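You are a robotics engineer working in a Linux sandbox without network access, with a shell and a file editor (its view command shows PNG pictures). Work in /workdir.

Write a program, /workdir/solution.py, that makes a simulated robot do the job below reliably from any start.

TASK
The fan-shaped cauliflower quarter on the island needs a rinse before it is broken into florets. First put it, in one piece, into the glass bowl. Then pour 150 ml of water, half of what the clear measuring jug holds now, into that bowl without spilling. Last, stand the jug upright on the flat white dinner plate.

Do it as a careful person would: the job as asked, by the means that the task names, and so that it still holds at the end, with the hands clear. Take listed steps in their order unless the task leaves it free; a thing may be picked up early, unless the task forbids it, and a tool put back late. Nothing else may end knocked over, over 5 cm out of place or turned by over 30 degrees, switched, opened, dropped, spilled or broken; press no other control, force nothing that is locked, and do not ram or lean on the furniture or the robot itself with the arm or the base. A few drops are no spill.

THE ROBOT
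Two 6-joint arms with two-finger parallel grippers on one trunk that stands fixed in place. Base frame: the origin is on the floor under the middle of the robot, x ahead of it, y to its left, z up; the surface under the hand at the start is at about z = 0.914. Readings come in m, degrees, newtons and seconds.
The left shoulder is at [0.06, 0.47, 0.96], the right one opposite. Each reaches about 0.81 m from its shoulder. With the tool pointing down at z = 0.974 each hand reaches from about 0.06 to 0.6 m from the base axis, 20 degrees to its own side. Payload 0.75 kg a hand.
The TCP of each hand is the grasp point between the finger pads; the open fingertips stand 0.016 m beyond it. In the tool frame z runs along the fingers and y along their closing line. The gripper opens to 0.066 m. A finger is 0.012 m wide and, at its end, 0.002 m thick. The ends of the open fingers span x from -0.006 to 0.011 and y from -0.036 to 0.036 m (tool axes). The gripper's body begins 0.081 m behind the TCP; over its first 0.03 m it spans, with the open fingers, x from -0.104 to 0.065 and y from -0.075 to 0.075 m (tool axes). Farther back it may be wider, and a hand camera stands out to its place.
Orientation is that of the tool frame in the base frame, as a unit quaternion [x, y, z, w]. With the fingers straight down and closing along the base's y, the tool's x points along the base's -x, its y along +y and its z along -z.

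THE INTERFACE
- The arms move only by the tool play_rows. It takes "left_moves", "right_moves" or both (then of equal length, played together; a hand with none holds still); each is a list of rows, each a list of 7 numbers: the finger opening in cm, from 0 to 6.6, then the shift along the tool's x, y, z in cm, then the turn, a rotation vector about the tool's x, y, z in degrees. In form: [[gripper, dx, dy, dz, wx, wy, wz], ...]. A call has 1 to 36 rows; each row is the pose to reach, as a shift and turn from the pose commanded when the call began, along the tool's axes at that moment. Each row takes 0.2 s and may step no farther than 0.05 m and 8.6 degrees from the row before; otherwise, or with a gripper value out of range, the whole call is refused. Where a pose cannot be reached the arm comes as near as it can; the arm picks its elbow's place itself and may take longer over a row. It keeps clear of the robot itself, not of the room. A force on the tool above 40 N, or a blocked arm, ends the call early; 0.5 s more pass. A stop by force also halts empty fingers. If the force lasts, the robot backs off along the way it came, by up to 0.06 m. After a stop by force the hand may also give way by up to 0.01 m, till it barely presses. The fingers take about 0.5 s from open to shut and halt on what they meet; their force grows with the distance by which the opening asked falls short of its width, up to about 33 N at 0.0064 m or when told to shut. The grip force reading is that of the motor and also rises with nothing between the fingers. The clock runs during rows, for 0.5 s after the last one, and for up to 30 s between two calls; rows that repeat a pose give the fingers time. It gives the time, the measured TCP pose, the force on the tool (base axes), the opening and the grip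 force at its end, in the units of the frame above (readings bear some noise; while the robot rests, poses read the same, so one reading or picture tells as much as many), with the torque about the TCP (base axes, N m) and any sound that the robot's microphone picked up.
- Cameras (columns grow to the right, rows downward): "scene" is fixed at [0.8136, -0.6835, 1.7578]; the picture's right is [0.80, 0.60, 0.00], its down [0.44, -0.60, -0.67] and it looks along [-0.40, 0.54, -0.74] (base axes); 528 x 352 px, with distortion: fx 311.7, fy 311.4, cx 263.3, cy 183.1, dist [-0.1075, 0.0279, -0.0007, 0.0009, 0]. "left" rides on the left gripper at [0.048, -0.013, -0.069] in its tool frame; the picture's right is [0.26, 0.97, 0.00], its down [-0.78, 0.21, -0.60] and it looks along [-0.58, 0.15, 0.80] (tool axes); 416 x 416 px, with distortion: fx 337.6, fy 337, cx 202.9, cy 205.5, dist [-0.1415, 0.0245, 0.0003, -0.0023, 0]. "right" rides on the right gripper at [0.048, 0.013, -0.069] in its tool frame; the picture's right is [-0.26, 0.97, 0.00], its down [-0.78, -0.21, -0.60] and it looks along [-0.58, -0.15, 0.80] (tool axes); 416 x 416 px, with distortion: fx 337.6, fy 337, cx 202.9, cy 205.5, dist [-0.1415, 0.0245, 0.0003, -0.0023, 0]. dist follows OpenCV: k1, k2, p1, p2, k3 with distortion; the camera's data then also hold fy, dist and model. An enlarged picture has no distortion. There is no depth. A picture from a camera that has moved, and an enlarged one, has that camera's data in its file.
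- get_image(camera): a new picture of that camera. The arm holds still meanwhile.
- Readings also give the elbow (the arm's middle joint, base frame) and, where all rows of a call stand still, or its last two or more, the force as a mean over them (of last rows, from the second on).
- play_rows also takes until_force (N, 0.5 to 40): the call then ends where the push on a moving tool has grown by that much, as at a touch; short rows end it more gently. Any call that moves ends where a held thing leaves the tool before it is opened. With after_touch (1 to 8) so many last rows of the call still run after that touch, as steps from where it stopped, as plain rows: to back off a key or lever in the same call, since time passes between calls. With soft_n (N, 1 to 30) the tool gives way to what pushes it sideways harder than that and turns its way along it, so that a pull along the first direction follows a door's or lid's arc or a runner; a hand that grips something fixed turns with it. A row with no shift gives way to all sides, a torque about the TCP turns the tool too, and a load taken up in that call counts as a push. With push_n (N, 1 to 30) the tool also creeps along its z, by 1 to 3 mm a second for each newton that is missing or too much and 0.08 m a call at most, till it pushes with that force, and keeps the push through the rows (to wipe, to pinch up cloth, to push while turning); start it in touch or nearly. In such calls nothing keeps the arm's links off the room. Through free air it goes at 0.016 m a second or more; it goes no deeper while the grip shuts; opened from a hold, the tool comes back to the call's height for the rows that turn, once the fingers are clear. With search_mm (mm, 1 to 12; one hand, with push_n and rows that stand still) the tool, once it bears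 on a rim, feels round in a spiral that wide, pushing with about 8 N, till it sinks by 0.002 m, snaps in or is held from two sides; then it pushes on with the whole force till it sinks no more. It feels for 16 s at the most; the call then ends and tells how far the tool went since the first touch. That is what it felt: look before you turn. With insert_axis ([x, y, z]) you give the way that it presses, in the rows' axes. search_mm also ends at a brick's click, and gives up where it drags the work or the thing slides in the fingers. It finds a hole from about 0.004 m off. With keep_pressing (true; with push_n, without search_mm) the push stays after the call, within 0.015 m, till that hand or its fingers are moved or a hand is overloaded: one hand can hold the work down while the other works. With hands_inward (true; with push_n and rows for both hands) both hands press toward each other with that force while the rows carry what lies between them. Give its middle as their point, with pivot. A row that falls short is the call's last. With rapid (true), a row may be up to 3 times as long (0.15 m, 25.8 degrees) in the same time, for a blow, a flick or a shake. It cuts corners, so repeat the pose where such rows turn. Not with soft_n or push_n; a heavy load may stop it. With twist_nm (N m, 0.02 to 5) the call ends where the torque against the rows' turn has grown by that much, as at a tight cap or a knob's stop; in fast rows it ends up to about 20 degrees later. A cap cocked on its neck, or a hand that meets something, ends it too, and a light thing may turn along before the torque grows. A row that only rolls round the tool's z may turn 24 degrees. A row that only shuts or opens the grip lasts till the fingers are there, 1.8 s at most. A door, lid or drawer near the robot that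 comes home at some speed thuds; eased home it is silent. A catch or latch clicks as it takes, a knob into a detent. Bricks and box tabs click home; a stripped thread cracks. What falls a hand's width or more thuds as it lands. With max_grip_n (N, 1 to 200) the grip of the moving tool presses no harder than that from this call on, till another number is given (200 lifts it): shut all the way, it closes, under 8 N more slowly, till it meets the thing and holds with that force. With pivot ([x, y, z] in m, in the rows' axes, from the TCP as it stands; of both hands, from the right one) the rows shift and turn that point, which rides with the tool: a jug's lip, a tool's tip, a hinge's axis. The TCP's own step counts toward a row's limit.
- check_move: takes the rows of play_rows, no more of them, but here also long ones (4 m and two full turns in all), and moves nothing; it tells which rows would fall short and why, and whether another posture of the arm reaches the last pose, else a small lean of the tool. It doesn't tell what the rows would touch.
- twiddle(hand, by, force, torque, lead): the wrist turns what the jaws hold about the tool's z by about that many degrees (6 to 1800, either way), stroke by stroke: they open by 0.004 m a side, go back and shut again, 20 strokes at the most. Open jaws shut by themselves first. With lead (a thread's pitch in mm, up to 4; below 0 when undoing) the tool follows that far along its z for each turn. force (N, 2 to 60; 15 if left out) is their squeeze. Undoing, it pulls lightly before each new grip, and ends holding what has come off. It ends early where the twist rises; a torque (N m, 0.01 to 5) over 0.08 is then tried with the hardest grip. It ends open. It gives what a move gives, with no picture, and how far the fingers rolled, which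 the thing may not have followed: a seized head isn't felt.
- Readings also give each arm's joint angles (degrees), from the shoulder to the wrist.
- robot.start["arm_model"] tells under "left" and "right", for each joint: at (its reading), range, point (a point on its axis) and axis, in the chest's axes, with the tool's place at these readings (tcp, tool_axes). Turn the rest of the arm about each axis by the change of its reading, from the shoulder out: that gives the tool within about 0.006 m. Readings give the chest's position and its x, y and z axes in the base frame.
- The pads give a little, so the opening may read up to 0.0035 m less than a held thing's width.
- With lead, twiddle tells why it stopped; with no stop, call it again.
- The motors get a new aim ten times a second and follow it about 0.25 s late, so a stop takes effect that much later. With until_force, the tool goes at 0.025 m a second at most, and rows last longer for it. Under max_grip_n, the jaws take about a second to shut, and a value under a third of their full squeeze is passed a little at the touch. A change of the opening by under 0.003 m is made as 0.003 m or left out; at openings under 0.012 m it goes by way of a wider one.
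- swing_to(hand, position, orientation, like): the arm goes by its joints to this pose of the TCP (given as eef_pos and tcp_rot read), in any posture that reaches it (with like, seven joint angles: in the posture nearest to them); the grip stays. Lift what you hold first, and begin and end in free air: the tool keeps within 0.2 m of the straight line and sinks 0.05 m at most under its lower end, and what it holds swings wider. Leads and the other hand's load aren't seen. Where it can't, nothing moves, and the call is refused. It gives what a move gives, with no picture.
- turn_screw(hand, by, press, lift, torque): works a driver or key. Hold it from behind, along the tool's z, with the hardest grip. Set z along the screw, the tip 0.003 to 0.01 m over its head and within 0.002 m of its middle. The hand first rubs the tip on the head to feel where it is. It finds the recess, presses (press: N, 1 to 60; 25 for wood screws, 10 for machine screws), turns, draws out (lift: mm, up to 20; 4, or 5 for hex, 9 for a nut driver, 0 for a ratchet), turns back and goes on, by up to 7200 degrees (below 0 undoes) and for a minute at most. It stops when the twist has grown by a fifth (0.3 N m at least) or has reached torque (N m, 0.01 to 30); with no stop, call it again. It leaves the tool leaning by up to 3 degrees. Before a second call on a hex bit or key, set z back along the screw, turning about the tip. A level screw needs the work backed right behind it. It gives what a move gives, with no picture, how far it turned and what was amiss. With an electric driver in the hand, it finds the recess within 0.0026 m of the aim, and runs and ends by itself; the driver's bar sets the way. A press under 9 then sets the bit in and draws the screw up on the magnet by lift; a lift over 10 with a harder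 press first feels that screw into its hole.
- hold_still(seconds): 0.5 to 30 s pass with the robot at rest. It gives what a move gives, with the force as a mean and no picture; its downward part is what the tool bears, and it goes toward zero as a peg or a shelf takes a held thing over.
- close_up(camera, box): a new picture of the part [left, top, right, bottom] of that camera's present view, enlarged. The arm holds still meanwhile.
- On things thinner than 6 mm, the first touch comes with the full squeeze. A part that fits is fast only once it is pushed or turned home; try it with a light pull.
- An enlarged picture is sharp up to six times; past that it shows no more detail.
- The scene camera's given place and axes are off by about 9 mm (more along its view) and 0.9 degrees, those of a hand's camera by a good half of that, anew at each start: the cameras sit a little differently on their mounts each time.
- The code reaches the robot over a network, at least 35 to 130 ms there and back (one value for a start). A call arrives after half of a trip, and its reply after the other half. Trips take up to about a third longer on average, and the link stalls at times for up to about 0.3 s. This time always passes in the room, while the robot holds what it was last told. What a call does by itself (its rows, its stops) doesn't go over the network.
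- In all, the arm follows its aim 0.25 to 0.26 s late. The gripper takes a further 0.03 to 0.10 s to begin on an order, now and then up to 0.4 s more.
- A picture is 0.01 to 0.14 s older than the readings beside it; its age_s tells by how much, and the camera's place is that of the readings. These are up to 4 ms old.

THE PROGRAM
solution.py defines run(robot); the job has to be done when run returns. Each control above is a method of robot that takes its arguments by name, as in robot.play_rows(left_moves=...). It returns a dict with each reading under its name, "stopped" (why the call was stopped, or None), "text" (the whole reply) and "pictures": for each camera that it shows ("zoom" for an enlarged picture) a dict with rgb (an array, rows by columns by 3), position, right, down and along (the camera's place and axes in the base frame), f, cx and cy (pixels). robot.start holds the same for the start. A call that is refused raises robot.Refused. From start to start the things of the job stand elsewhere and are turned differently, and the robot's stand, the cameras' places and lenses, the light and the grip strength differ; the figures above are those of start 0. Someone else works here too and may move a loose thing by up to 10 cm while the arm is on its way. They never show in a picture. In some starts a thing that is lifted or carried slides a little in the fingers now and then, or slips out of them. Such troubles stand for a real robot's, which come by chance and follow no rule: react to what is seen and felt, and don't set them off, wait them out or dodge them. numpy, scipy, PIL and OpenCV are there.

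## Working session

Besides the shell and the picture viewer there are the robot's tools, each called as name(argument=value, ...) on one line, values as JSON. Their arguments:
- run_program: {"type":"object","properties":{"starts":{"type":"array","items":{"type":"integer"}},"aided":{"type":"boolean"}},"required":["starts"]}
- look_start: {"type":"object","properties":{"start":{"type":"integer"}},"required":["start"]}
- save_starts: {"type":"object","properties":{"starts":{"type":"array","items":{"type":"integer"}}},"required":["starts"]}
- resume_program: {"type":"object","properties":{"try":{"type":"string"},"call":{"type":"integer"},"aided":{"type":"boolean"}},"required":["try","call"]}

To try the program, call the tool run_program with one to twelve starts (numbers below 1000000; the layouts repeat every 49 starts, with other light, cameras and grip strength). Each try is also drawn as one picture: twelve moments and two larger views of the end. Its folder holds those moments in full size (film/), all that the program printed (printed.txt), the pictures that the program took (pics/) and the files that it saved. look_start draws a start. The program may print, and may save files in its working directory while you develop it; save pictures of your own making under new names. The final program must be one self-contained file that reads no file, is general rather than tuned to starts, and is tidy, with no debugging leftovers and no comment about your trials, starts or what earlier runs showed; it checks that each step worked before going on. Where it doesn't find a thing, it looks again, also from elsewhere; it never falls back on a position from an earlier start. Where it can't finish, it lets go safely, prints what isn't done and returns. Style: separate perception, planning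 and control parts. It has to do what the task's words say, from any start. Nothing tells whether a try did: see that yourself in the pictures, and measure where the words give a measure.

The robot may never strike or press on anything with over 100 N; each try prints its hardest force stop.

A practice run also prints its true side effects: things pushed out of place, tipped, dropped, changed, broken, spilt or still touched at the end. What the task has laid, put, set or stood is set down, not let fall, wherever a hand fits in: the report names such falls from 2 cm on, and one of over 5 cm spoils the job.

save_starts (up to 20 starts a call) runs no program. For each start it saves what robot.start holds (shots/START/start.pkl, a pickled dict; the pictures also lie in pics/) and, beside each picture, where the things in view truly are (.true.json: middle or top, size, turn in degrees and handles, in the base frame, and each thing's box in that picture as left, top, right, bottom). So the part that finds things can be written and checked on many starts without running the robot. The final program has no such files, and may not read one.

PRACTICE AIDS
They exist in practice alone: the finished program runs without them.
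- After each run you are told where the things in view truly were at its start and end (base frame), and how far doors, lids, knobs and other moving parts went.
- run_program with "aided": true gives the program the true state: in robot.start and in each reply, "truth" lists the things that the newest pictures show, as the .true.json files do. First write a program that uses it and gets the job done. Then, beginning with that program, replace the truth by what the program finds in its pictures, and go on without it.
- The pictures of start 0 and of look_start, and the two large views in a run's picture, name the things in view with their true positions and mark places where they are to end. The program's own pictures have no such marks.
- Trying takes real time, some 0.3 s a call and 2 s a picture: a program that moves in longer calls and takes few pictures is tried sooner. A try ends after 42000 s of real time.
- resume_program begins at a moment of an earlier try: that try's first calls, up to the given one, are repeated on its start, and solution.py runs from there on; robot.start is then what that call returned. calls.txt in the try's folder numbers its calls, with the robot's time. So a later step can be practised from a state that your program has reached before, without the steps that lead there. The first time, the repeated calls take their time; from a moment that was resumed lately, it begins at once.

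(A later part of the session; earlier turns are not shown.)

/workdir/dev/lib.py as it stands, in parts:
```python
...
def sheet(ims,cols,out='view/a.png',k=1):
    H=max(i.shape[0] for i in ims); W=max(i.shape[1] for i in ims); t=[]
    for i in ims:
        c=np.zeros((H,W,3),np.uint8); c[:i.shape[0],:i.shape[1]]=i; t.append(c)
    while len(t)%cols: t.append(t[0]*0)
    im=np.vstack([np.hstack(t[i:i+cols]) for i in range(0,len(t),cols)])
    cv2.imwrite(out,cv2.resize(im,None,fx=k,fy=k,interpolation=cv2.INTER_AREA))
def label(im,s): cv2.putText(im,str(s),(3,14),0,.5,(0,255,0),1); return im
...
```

View /workdir/view/a.png

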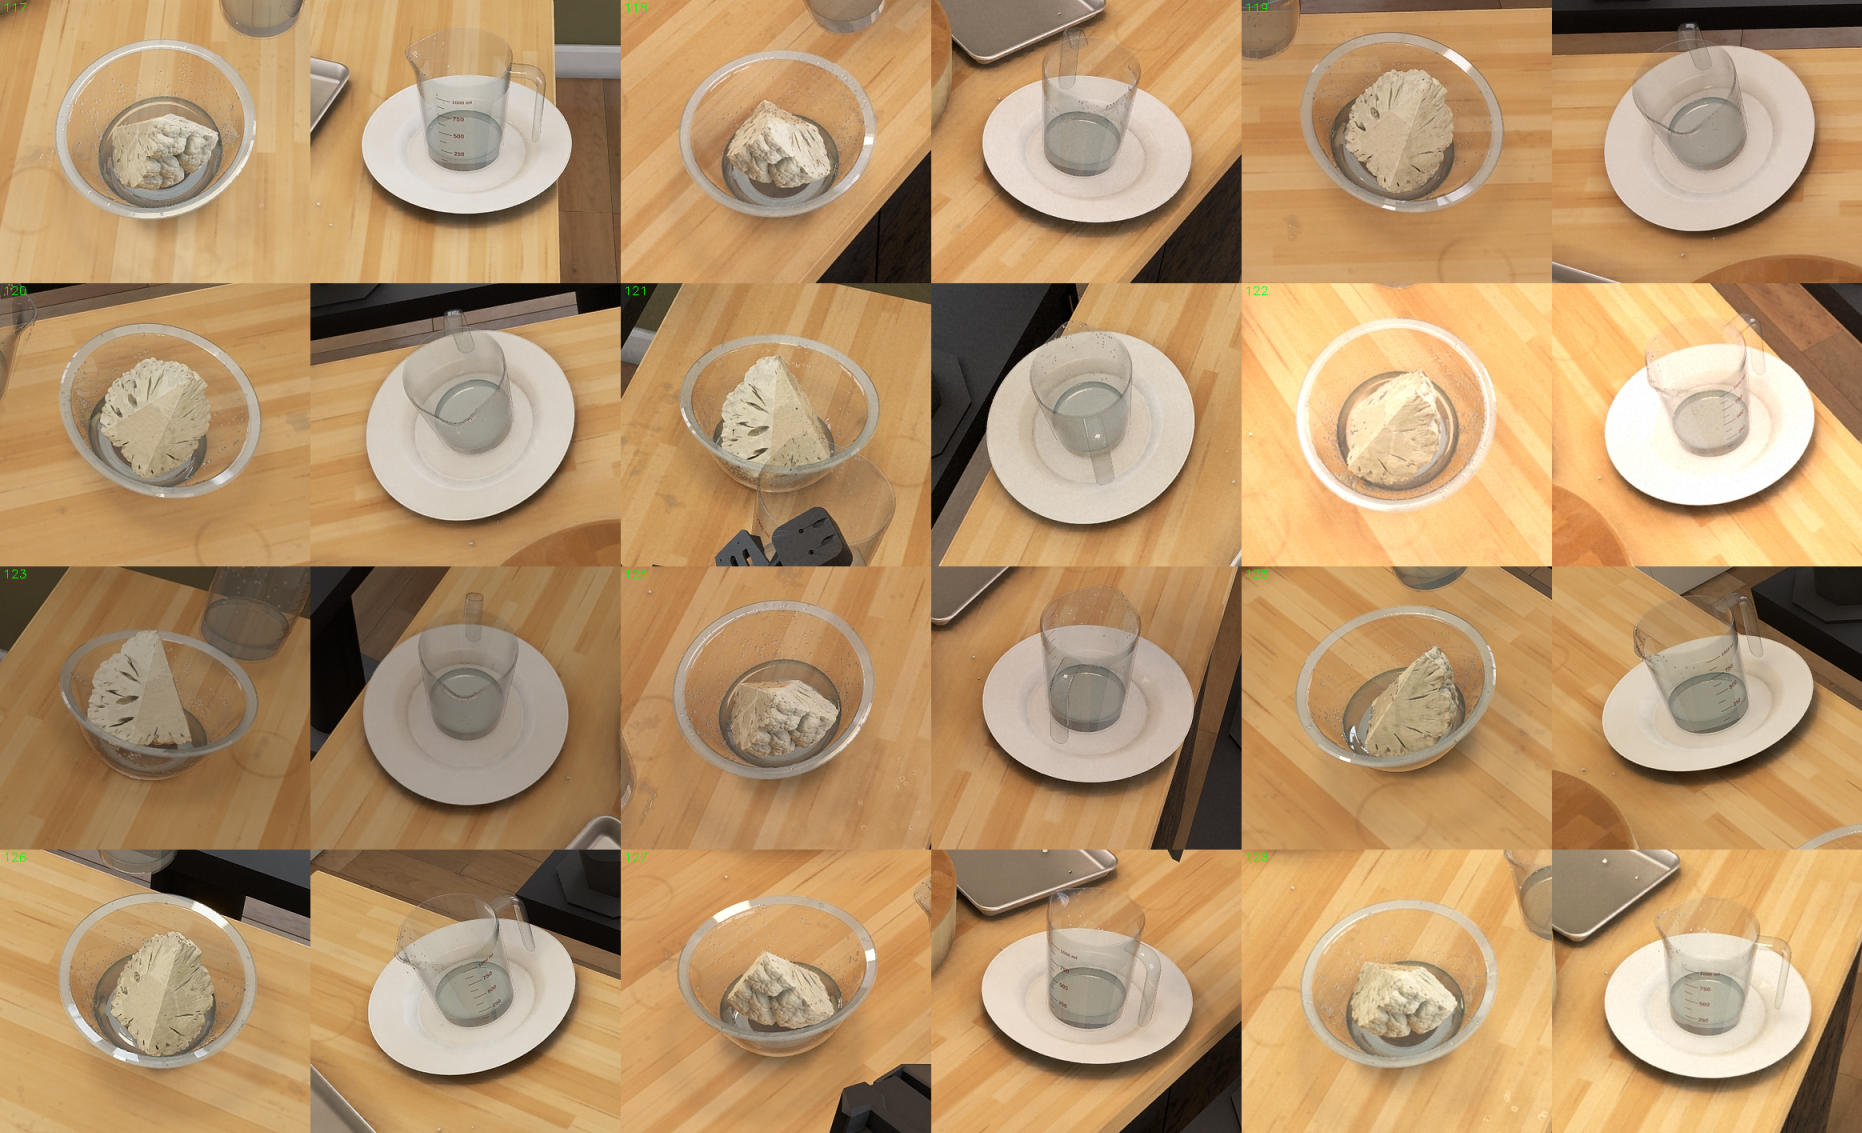

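run_program(starts=[129,130,131,132,133,134,135,136,137,138,139,140])

```text
start 129: the program ran to its end; ended at 440 s after 273 calls; force stops 0; side effects: none; picture: runs/059_start129/film.png
truly, at the start (base frame, m): cored cauliflower quarter middle [0.506, 0.331, 0.976], turned -90.0 degrees; glass bowl middle [0.418, 0.154, 0.961], turned 176.0 degrees; measuring jug middle [0.374, -0.061, 0.986], turned 7.0 degrees; dinner plate middle [0.368, -0.318, 0.926], turned -86.0 degrees; cauliflower floret middle [0.48, 0.381, 0.968], turned -90.0 degrees; cauliflower floret middle [0.465, 0.356, 0.947], turned -90.0 degrees; cauliflower floret middle [0.469, 0.316, 0.943], turned -90.0 degrees; cauliflower floret middle [0.487, 0.297, 0.954], turned -90.0 degrees; cauliflower floret middle [0.525, 0.329, 0.942], turned -90.0 degrees; cauliflower floret middle [0.535, 0.313, 0.968], turned -90.0 degrees
truly, at the end (base frame, m): cored cauliflower quarter middle [0.438, 0.138, 0.975], turned -87.0 degrees; glass bowl middle [0.418, 0.154, 0.961], turned 176.0 degrees; measuring jug middle [0.352, -0.319, 0.993], turned -163.0 degrees; dinner plate middle [0.368, -0.318, 0.926], turned -86.0 degrees; cauliflower floret middle [0.408, 0.171, 1.012], turned -87.0 degrees; cauliflower floret middle [0.43, 0.182, 0.98], turned -87.0 degrees; cauliflower floret middle [0.388, 0.163, 0.984], turned -87.0 degrees; cauliflower floret middle [0.414, 0.123, 0.941], turned -87.0 degrees
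Done: the quarter and about 146 ml of water are in the bowl; the jug is on the plate.

start 130: the program ran to its end; ended at 494 s after 307 calls; force stops 0; side effects: none; picture: runs/059_start130/film.png
truly, at the start (base frame, m): cored cauliflower quarter middle [0.606, 0.381, 0.976], turned -90.0 degrees; glass bowl middle [0.559, 0.215, 0.961], turned -90.0 degrees; measuring jug middle [0.453, 0.009, 0.986], turned 19.0 degrees; dinner plate middle [0.48, -0.266, 0.926], turned 5.0 degrees; cauliflower leaf middle [0.569, 0.335, 0.943], turned -90.0 degrees; cauliflower floret middle [0.587, 0.347, 0.954], turned -90.0 degrees; cauliflower floret middle [0.569, 0.366, 0.943], turned -90.0 degrees; cauliflower floret middle [0.565, 0.406, 0.947], turned -90.0 degrees; cauliflower floret middle [0.58, 0.431, 0.968], turned -90.0 degrees
truly, at the end (base frame, m): glass bowl middle [0.559, 0.215, 0.961], turned -90.0 degrees; measuring jug middle [0.466, -0.267, 0.993], turned -169.0 degrees; dinner plate middle [0.48, -0.266, 0.926], turned 5.0 degrees; cauliflower floret middle [0.54, 0.234, 1.013], turned -77.0 degrees; cauliflower floret middle [0.52, 0.222, 0.986], turned -77.0 degrees; cauliflower floret middle [0.551, 0.191, 0.94], turned -77.0 degrees
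Done: the quarter and about 149 ml of water are in the bowl; the jug is on the plate.

start 131: the program ran to its end; ended at 397 s after 229 calls; force stops 0; side effects: none; picture: runs/059_start131/film.png
truly, at the start (base frame, m): cored cauliflower quarter middle [0.506, 0.431, 0.976], turned -90.0 degrees; glass bowl middle [0.459, 0.265, 0.961], turned -90.0 degrees; measuring jug middle [0.384, 0.049, 0.986], turned -19.0 degrees; dinner plate middle [0.41, -0.22, 0.926], turned -90.0 degrees; cauliflower leaf middle [0.469, 0.385, 0.943], turned -90.0 degrees; cauliflower floret middle [0.487, 0.397, 0.954], turned -90.0 degrees; cauliflower floret middle [0.469, 0.416, 0.943], turned -90.0 degrees; cauliflower floret middle [0.465, 0.456, 0.947], turned -90.0 degrees; cauliflower floret middle [0.535, 0.413, 0.968], turned -90.0 degrees; cauliflower floret middle [0.48, 0.481, 0.968], turned -90.0 degrees
truly, at the end (base frame, m): glass bowl middle [0.459, 0.265, 0.961], turned -90.0 degrees; measuring jug middle [0.396, -0.219, 0.993], turned -173.0 degrees; dinner plate middle [0.41, -0.22, 0.926], turned -90.0 degrees; cauliflower floret middle [0.448, 0.284, 1.015], turned -93.0 degrees; cauliflower floret middle [0.424, 0.277, 0.99], turned -93.0 degrees
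Done: the quarter and about 146 ml of water are in the bowl; the jug is on the plate.

start 132: the program ran to its end; ended at 461 s after 288 calls; force stops 0; side effects: none; picture: runs/059_start132/film.png
truly, at the start (base frame, m): cored cauliflower quarter middle [0.506, 0.381, 0.976], turned -90.0 degrees; glass bowl middle [0.454, 0.195, 0.961], turned 89.0 degrees; measuring jug middle [0.482, -0.004, 0.986], turned -4.0 degrees; dinner plate middle [0.368, -0.28, 0.926], turned -180.0 degrees; cauliflower leaf middle [0.469, 0.335, 0.943], turned -90.0 degrees; cauliflower floret middle [0.487, 0.347, 0.954], turned -90.0 degrees; cauliflower floret middle [0.469, 0.366, 0.943], turned -90.0 degrees; cauliflower floret middle [0.465, 0.406, 0.947], turned -90.0 degrees; cauliflower floret middle [0.535, 0.363, 0.968], turned -90.0 degrees; cauliflower floret middle [0.48, 0.431, 0.968], turned -90.0 degrees; cauliflower floret middle [0.525, 0.379, 0.942], turned -90.0 degrees; cauliflower floret middle [0.51, 0.416, 0.947], turned -90.0 degrees
truly, at the end (base frame, m): glass bowl middle [0.454, 0.195, 0.961], turned 89.0 degrees; measuring jug middle [0.354, -0.282, 0.993], turned -168.0 degrees; dinner plate middle [0.368, -0.28, 0.926], turned -180.0 degrees; cauliflower floret middle [0.444, 0.215, 1.011], turned -89.0 degrees; cauliflower floret middle [0.424, 0.207, 0.983], turned -89.0 degrees; cauliflower floret middle [0.468, 0.224, 0.98], turned -89.0 degrees; cauliflower floret middle [0.481, 0.204, 0.948], turned -89.0 degrees; cauliflower floret middle [0.498, 0.177, 0.953], turned -89.0 degrees
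Done: the quarter and about 154 ml of water are in the bowl; the jug is on the plate.

start 133: the program ran to its end; ended at 395 s after 243 calls; force stops 0; side effects: spilled 21 ml or g; something was spilt; picture: runs/059_start133/film.png
truly, at the start (base frame, m): cored cauliflower quarter middle [0.506, 0.331, 0.976], turned -90.0 degrees; glass bowl middle [0.425, 0.151, 0.961], turned 174.0 degrees; measuring jug middle [0.501, -0.132, 0.986], turned -105.0 degrees; dinner plate middle [0.367, -0.409, 0.926], turned 3.0 degrees; cauliflower floret middle [0.48, 0.381, 0.968], turned -90.0 degrees; cauliflower floret middle [0.465, 0.356, 0.947], turned -90.0 degrees; cauliflower floret middle [0.469, 0.316, 0.943], turned -90.0 degrees; cauliflower floret middle [0.487, 0.297, 0.954], turned -90.0 degrees; cauliflower floret middle [0.535, 0.313, 0.968], turned -90.0 degrees
truly, at the end (base frame, m): glass bowl middle [0.425, 0.151, 0.961], turned 174.0 degrees; measuring jug middle [0.354, -0.405, 0.993], turned 162.0 degrees; dinner plate middle [0.367, -0.409, 0.926], turned 3.0 degrees; cauliflower floret middle [0.407, 0.176, 1.013], turned -86.0 degrees; cauliflower floret middle [0.385, 0.166, 0.986], turned -86.0 degrees; cauliflower floret middle [0.411, 0.13, 0.94], turned -86.0 degrees
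Done: the quarter and about 148 ml of water are in the bowl; the jug is on the plate.

start 134: the program ran to its end; ended at 768 s after 398 calls; force stops 0; side effects: none; picture: runs/059_start134/film.png
truly, at the start (base frame, m): cored cauliflower quarter middle [0.506, 0.431, 0.976], turned -90.0 degrees; glass bowl middle [0.459, 0.265, 0.961], turned -90.0 degrees; measuring jug middle [0.349, 0.018, 0.986], turned -106.0 degrees; dinner plate middle [0.365, -0.322, 0.926], turned 89.0 degrees; cauliflower leaf middle [0.469, 0.385, 0.943], turned -90.0 degrees; cauliflower floret middle [0.487, 0.397, 0.954], turned -90.0 degrees; cauliflower floret middle [0.469, 0.416, 0.943], turned -90.0 degrees; cauliflower floret middle [0.465, 0.456, 0.947], turned -90.0 degrees; cauliflower floret middle [0.535, 0.413, 0.968], turned -90.0 degrees; cauliflower floret middle [0.48, 0.481, 0.968], turned -90.0 degrees
truly, at the end (base frame, m): glass bowl middle [0.459, 0.265, 0.961], turned -90.0 degrees; measuring jug middle [0.349, 0.018, 0.986], turned -106.0 degrees; dinner plate middle [0.365, -0.322, 0.926], turned 89.0 degrees; cauliflower floret middle [0.43, 0.281, 0.997], turned -115.0 degrees; cauliflower floret middle [0.46, 0.284, 1.016], turned -115.0 degrees; cauliflower floret middle [0.471, 0.297, 0.98], turned -115.0 degrees; cauliflower floret middle [0.436, 0.245, 0.944], turned -115.0 degrees
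Setback: no hand can get at the quarter's narrow end.
Setback: no hand can get at the quarter's narrow end.
Setback: no hand can get at the quarter's narrow end.
Setback: no hand can get at the quarter's narrow end.
Setback: no hand can get at the quarter's narrow end.
Setback: no hand can get at the quarter's narrow end.
Setback: no hand can get at the quarter's narrow end.
Setback: no hand can get at the quarter's narrow end.
Setback: no hand can get at the quarter's narrow end.
Not done: the quarter is not in the bowl, no water is poured and the jug is not on the plate.

start 135: the program ran to its end; ended at 482 s after 275 calls; force stops 0; side effects: none; picture: runs/059_start135/film.png
truly, at the start (base frame, m): cored cauliflower quarter middle [0.606, 0.331, 0.976], turned -90.0 degrees; glass bowl middle [0.559, 0.165, 0.961], turned -90.0 degrees; measuring jug middle [0.498, -0.064, 0.986], turned 137.0 degrees; dinner plate middle [0.51, -0.32, 0.926], turned -90.0 degrees; cauliflower floret middle [0.58, 0.381, 0.968], turned -90.0 degrees; cauliflower floret middle [0.565, 0.356, 0.947], turned -90.0 degrees; cauliflower floret middle [0.569, 0.316, 0.943], turned -90.0 degrees; cauliflower floret middle [0.587, 0.297, 0.954], turned -90.0 degrees; cauliflower floret middle [0.635, 0.313, 0.968], turned -90.0 degrees
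truly, at the end (base frame, m): glass bowl middle [0.559, 0.165, 0.961], turned -90.0 degrees; measuring jug middle [0.494, -0.315, 0.993], turned 172.0 degrees; dinner plate middle [0.51, -0.32, 0.926], turned -90.0 degrees; cauliflower floret middle [0.546, 0.18, 1.013], turned -81.0 degrees; cauliflower floret middle [0.525, 0.169, 0.986], turned -81.0 degrees
Done: the quarter and about 148 ml of water are in the bowl; the jug is on the plate.

start 136: the program ran to its end; ended at 476 s after 270 calls; force stops 0; side effects: none; picture: runs/059_start136/film.png
truly, at the start (base frame, m): cored cauliflower quarter middle [0.606, 0.431, 0.976], turned -90.0 degrees; glass bowl middle [0.559, 0.265, 0.961], turned -90.0 degrees; measuring jug middle [0.435, 0.055, 0.986], turned -3.0 degrees; dinner plate middle [0.481, -0.206, 0.926], turned -1.0 degrees; cauliflower leaf middle [0.569, 0.385, 0.943], turned -90.0 degrees; cauliflower floret middle [0.587, 0.397, 0.954], turned -90.0 degrees; cauliflower floret middle [0.569, 0.416, 0.943], turned -90.0 degrees
truly, at the end (base frame, m): cored cauliflower quarter middle [0.571, 0.255, 0.972], turned -100.0 degrees; glass bowl middle [0.559, 0.265, 0.961], turned -90.0 degrees; measuring jug middle [0.464, -0.204, 0.993], turned -169.0 degrees; dinner plate middle [0.481, -0.206, 0.926], turned -1.0 degrees; cauliflower floret middle [0.524, 0.28, 0.991], turned -100.0 degrees; cauliflower floret middle [0.55, 0.286, 1.015], turned -100.0 degrees; cauliflower floret middle [0.565, 0.3, 0.981], turned -100.0 degrees; cauliflower floret middle [0.541, 0.243, 0.941], turned -100.0 degrees
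Done: the quarter and about 151 ml of water are in the bowl; the jug is on the plate.

start 137: the program ran to its end; ended at 374 s after 225 calls; force stops 0; side effects: spilled 48 ml or g; something was spilt; picture: runs/059_start137/film.png
truly, at the start (base frame, m): cored cauliflower quarter middle [0.506, 0.381, 0.976], turned -90.0 degrees; glass bowl middle [0.459, 0.215, 0.961], turned -90.0 degrees; measuring jug middle [0.356, -0.026, 0.986], turned -45.0 degrees; dinner plate middle [0.372, -0.285, 0.926], turned 0.0 degrees; cauliflower leaf middle [0.469, 0.335, 0.943], turned -90.0 degrees; cauliflower floret middle [0.487, 0.347, 0.954], turned -90.0 degrees; cauliflower floret middle [0.469, 0.366, 0.943], turned -90.0 degrees; cauliflower floret middle [0.465, 0.406, 0.947], turned -90.0 degrees; cauliflower floret middle [0.535, 0.363, 0.968], turned -90.0 degrees; cauliflower floret middle [0.48, 0.431, 0.968], turned -90.0 degrees; cauliflower floret middle [0.525, 0.379, 0.942], turned -90.0 degrees
truly, at the end (base frame, m): glass bowl middle [0.459, 0.215, 0.961], turned -90.0 degrees; measuring jug middle [0.357, -0.286, 0.993], turned -166.0 degrees; dinner plate middle [0.372, -0.285, 0.926], turned 0.0 degrees; cauliflower floret middle [0.445, 0.244, 1.012], turned -97.0 degrees; cauliflower floret middle [0.422, 0.237, 0.986], turned -97.0 degrees; cauliflower floret middle [0.441, 0.194, 0.943], turned -97.0 degrees
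Done: the quarter and about 188 ml of water are in the bowl; the jug is on the plate.

start 138: the program ran to its end; ended at 402 s after 244 calls; force stops 0; side effects: none; picture: runs/059_start138/film.png
truly, at the start (base frame, m): cored cauliflower quarter middle [0.456, 0.281, 0.976], turned -90.0 degrees; glass bowl middle [0.446, 0.094, 0.961], turned 87.0 degrees; measuring jug middle [0.334, -0.128, 0.986], turned -168.0 degrees; dinner plate middle [0.36, -0.37, 0.926], turned -90.0 degrees; cauliflower floret middle [0.43, 0.331, 0.968], turned -90.0 degrees; cauliflower floret middle [0.415, 0.306, 0.947], turned -90.0 degrees; cauliflower floret middle [0.46, 0.316, 0.947], turned -90.0 degrees; cauliflower floret middle [0.419, 0.266, 0.943], turned -90.0 degrees; cauliflower floret middle [0.437, 0.247, 0.954], turned -90.0 degrees; cauliflower floret middle [0.475, 0.279, 0.942], turned -90.0 degrees; cauliflower floret middle [0.485, 0.263, 0.968], turned -90.0 degrees; cauliflower crumb middle [0.654, -0.327, 0.994], turned -90.0 degrees
truly, at the end (base frame, m): glass bowl middle [0.446, 0.094, 0.961], turned 87.0 degrees; measuring jug middle [0.349, -0.371, 0.993], turned 176.0 degrees; dinner plate middle [0.36, -0.37, 0.926], turned -90.0 degrees; cauliflower floret middle [0.435, 0.108, 1.013], turned -82.0 degrees; cauliflower floret middle [0.452, 0.124, 0.98], turned -82.0 degrees; cauliflower crumb middle [0.654, -0.327, 0.994], turned -90.0 degrees; cauliflower floret middle [0.414, 0.098, 0.986], turned -82.0 degrees; cauliflower floret middle [0.466, 0.11, 0.946], turned -82.0 degrees
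Done: the quarter and about 150 ml of water are in the bowl; the jug is on the plate.

start 139: the program ran to its end; ended at 531 s after 294 calls; force stops 0; side effects: none; picture: runs/059_start139/film.png
truly, at the start (base frame, m): cored cauliflower quarter middle [0.606, 0.331, 0.976], turned -90.0 degrees; glass bowl middle [0.559, 0.165, 0.961], turned -90.0 degrees; measuring jug middle [0.563, -0.041, 0.986], turned 90.0 degrees; dinner plate middle [0.477, -0.335, 0.926], turned -1.0 degrees; cauliflower floret middle [0.58, 0.381, 0.968], turned -90.0 degrees; cauliflower floret middle [0.565, 0.356, 0.947], turned -90.0 degrees; cauliflower floret middle [0.569, 0.316, 0.943], turned -90.0 degrees; cauliflower floret middle [0.587, 0.297, 0.954], turned -90.0 degrees; cauliflower floret middle [0.625, 0.329, 0.942], turned -90.0 degrees; cauliflower floret middle [0.635, 0.313, 0.968], turned -90.0 degrees
truly, at the end (base frame, m): glass bowl middle [0.559, 0.165, 0.961], turned -90.0 degrees; measuring jug middle [0.465, -0.335, 0.993], turned -174.0 degrees; dinner plate middle [0.477, -0.335, 0.926], turned -1.0 degrees; cauliflower floret middle [0.538, 0.191, 1.014], turned -79.0 degrees; cauliflower floret middle [0.517, 0.179, 0.989], turned -79.0 degrees
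Done: the quarter and about 162 ml of water are in the bowl; the jug is on the plate.

start 140: the program ran to its end; ended at 463 s after 272 calls; force stops 0; side effects: none; picture: runs/059_start140/film.png
truly, at the start (base frame, m): cored cauliflower quarter middle [0.556, 0.381, 0.976], turned -90.0 degrees; glass bowl middle [0.509, 0.215, 0.961], turned -90.0 degrees; measuring jug middle [0.416, -0.125, 0.986], turned -4.0 degrees; dinner plate middle [0.426, -0.365, 0.926], turned 87.0 degrees; cauliflower floret middle [0.53, 0.431, 0.968], turned -90.0 degrees; cauliflower floret middle [0.515, 0.406, 0.947], turned -90.0 degrees; cauliflower floret middle [0.519, 0.366, 0.943], turned -90.0 degrees; cauliflower floret middle [0.537, 0.347, 0.954], turned -90.0 degrees; cauliflower floret middle [0.575, 0.379, 0.942], turned -90.0 degrees; cauliflower floret middle [0.585, 0.363, 0.968], turned -90.0 degrees
truly, at the end (base frame, m): cored cauliflower quarter middle [0.527, 0.201, 0.975], turned -89.0 degrees; glass bowl middle [0.509, 0.215, 0.961], turned -90.0 degrees; measuring jug middle [0.414, -0.37, 0.993], turned 171.0 degrees; dinner plate middle [0.426, -0.365, 0.926], turned 87.0 degrees; cauliflower floret middle [0.499, 0.234, 1.012], turned -89.0 degrees; cauliflower floret middle [0.479, 0.228, 0.984], turned -89.0 degrees; cauliflower floret middle [0.521, 0.246, 0.981], turned -89.0 degrees
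Setback: the right hand is out of reach, approached as far as the arm can: row 1 (row 1: the arm can't take that pose from this posture; short by 0.0 m and 4.0 degrees).
Done: the quarter and about 148 ml of water are in the bowl; the jug is on the plate.
```

```bash
cd /workdir; for s in 133 137; do echo $s; awk '$4=="hold_still"{printf "%s@%s ",$1,$2}' runs/059_start$s/calls.txt; echo; ls runs/059_start$s/film | tr '\n' ' '; echo; done; cat > dev/t_pour.py <<'E'
exec(open('dev/lib.py').read())
ims=[]
for r in sys.argv[1:]:
    r='runs/'+r
    calls=[l.split() for l in open(r+'/calls.txt')]
    zs=sorted(glob.glob(r+'/pics/*_zoom.png')); ks=[i for i,c in enumerate(calls) if c[3]=='close_up']; pic=dict(zip(ks,zs))
    for i,c in enumerate(calls):
        if c[3]=='hold_still' and calls[i-1][3]=='play_rows' and all(x[3]=='close_up' for x in calls[i+1:i+4]):
            ims.append(label(np.hstack([cv2.imread(pic[i+2])[:352],cv2.imread(pic[i+3])[:352]]),f'{r[-3:]} call {i+1} {pic[i+3][-12:]}'))
sheet(ims,2,k=.9)
E
python dev/t_pour.py 059_start133 059_start137; timeout 200 python dev/t_re4.py 059_start133 059_start137
```

```text
133
143@224.6 147@229.9 156@248.0 159@255.4 163@264.1 174@287.3 177@295.4 181@300.2 
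00_0s.png 01_8s.png 02_22s.png 03_49s.png 04_83s.png 05_109s.png 06_135s.png 07_169s.png 08_211s.png 09_264s.png 10_327s.png 11_395s.png 
137
124@189.0 128@194.0 138@213.0 141@220.8 145@228.4 155@249.7 158@257.3 162@264.9 
00_0s.png 01_8s.png 02_16s.png 03_46s.png 04_79s.png 05_99s.png 06_133s.png 07_158s.png 08_198s.png 09_255s.png 10_302s.png 11_374s.png 
133 307(y0.1) / 198(y0.4) / 159(y-0.0) p157(0.70) p144(0.68)
137 305(y-2.2) / 207(y0.7) / 118(y0.8) p116(0.76) p100(0.76)
```

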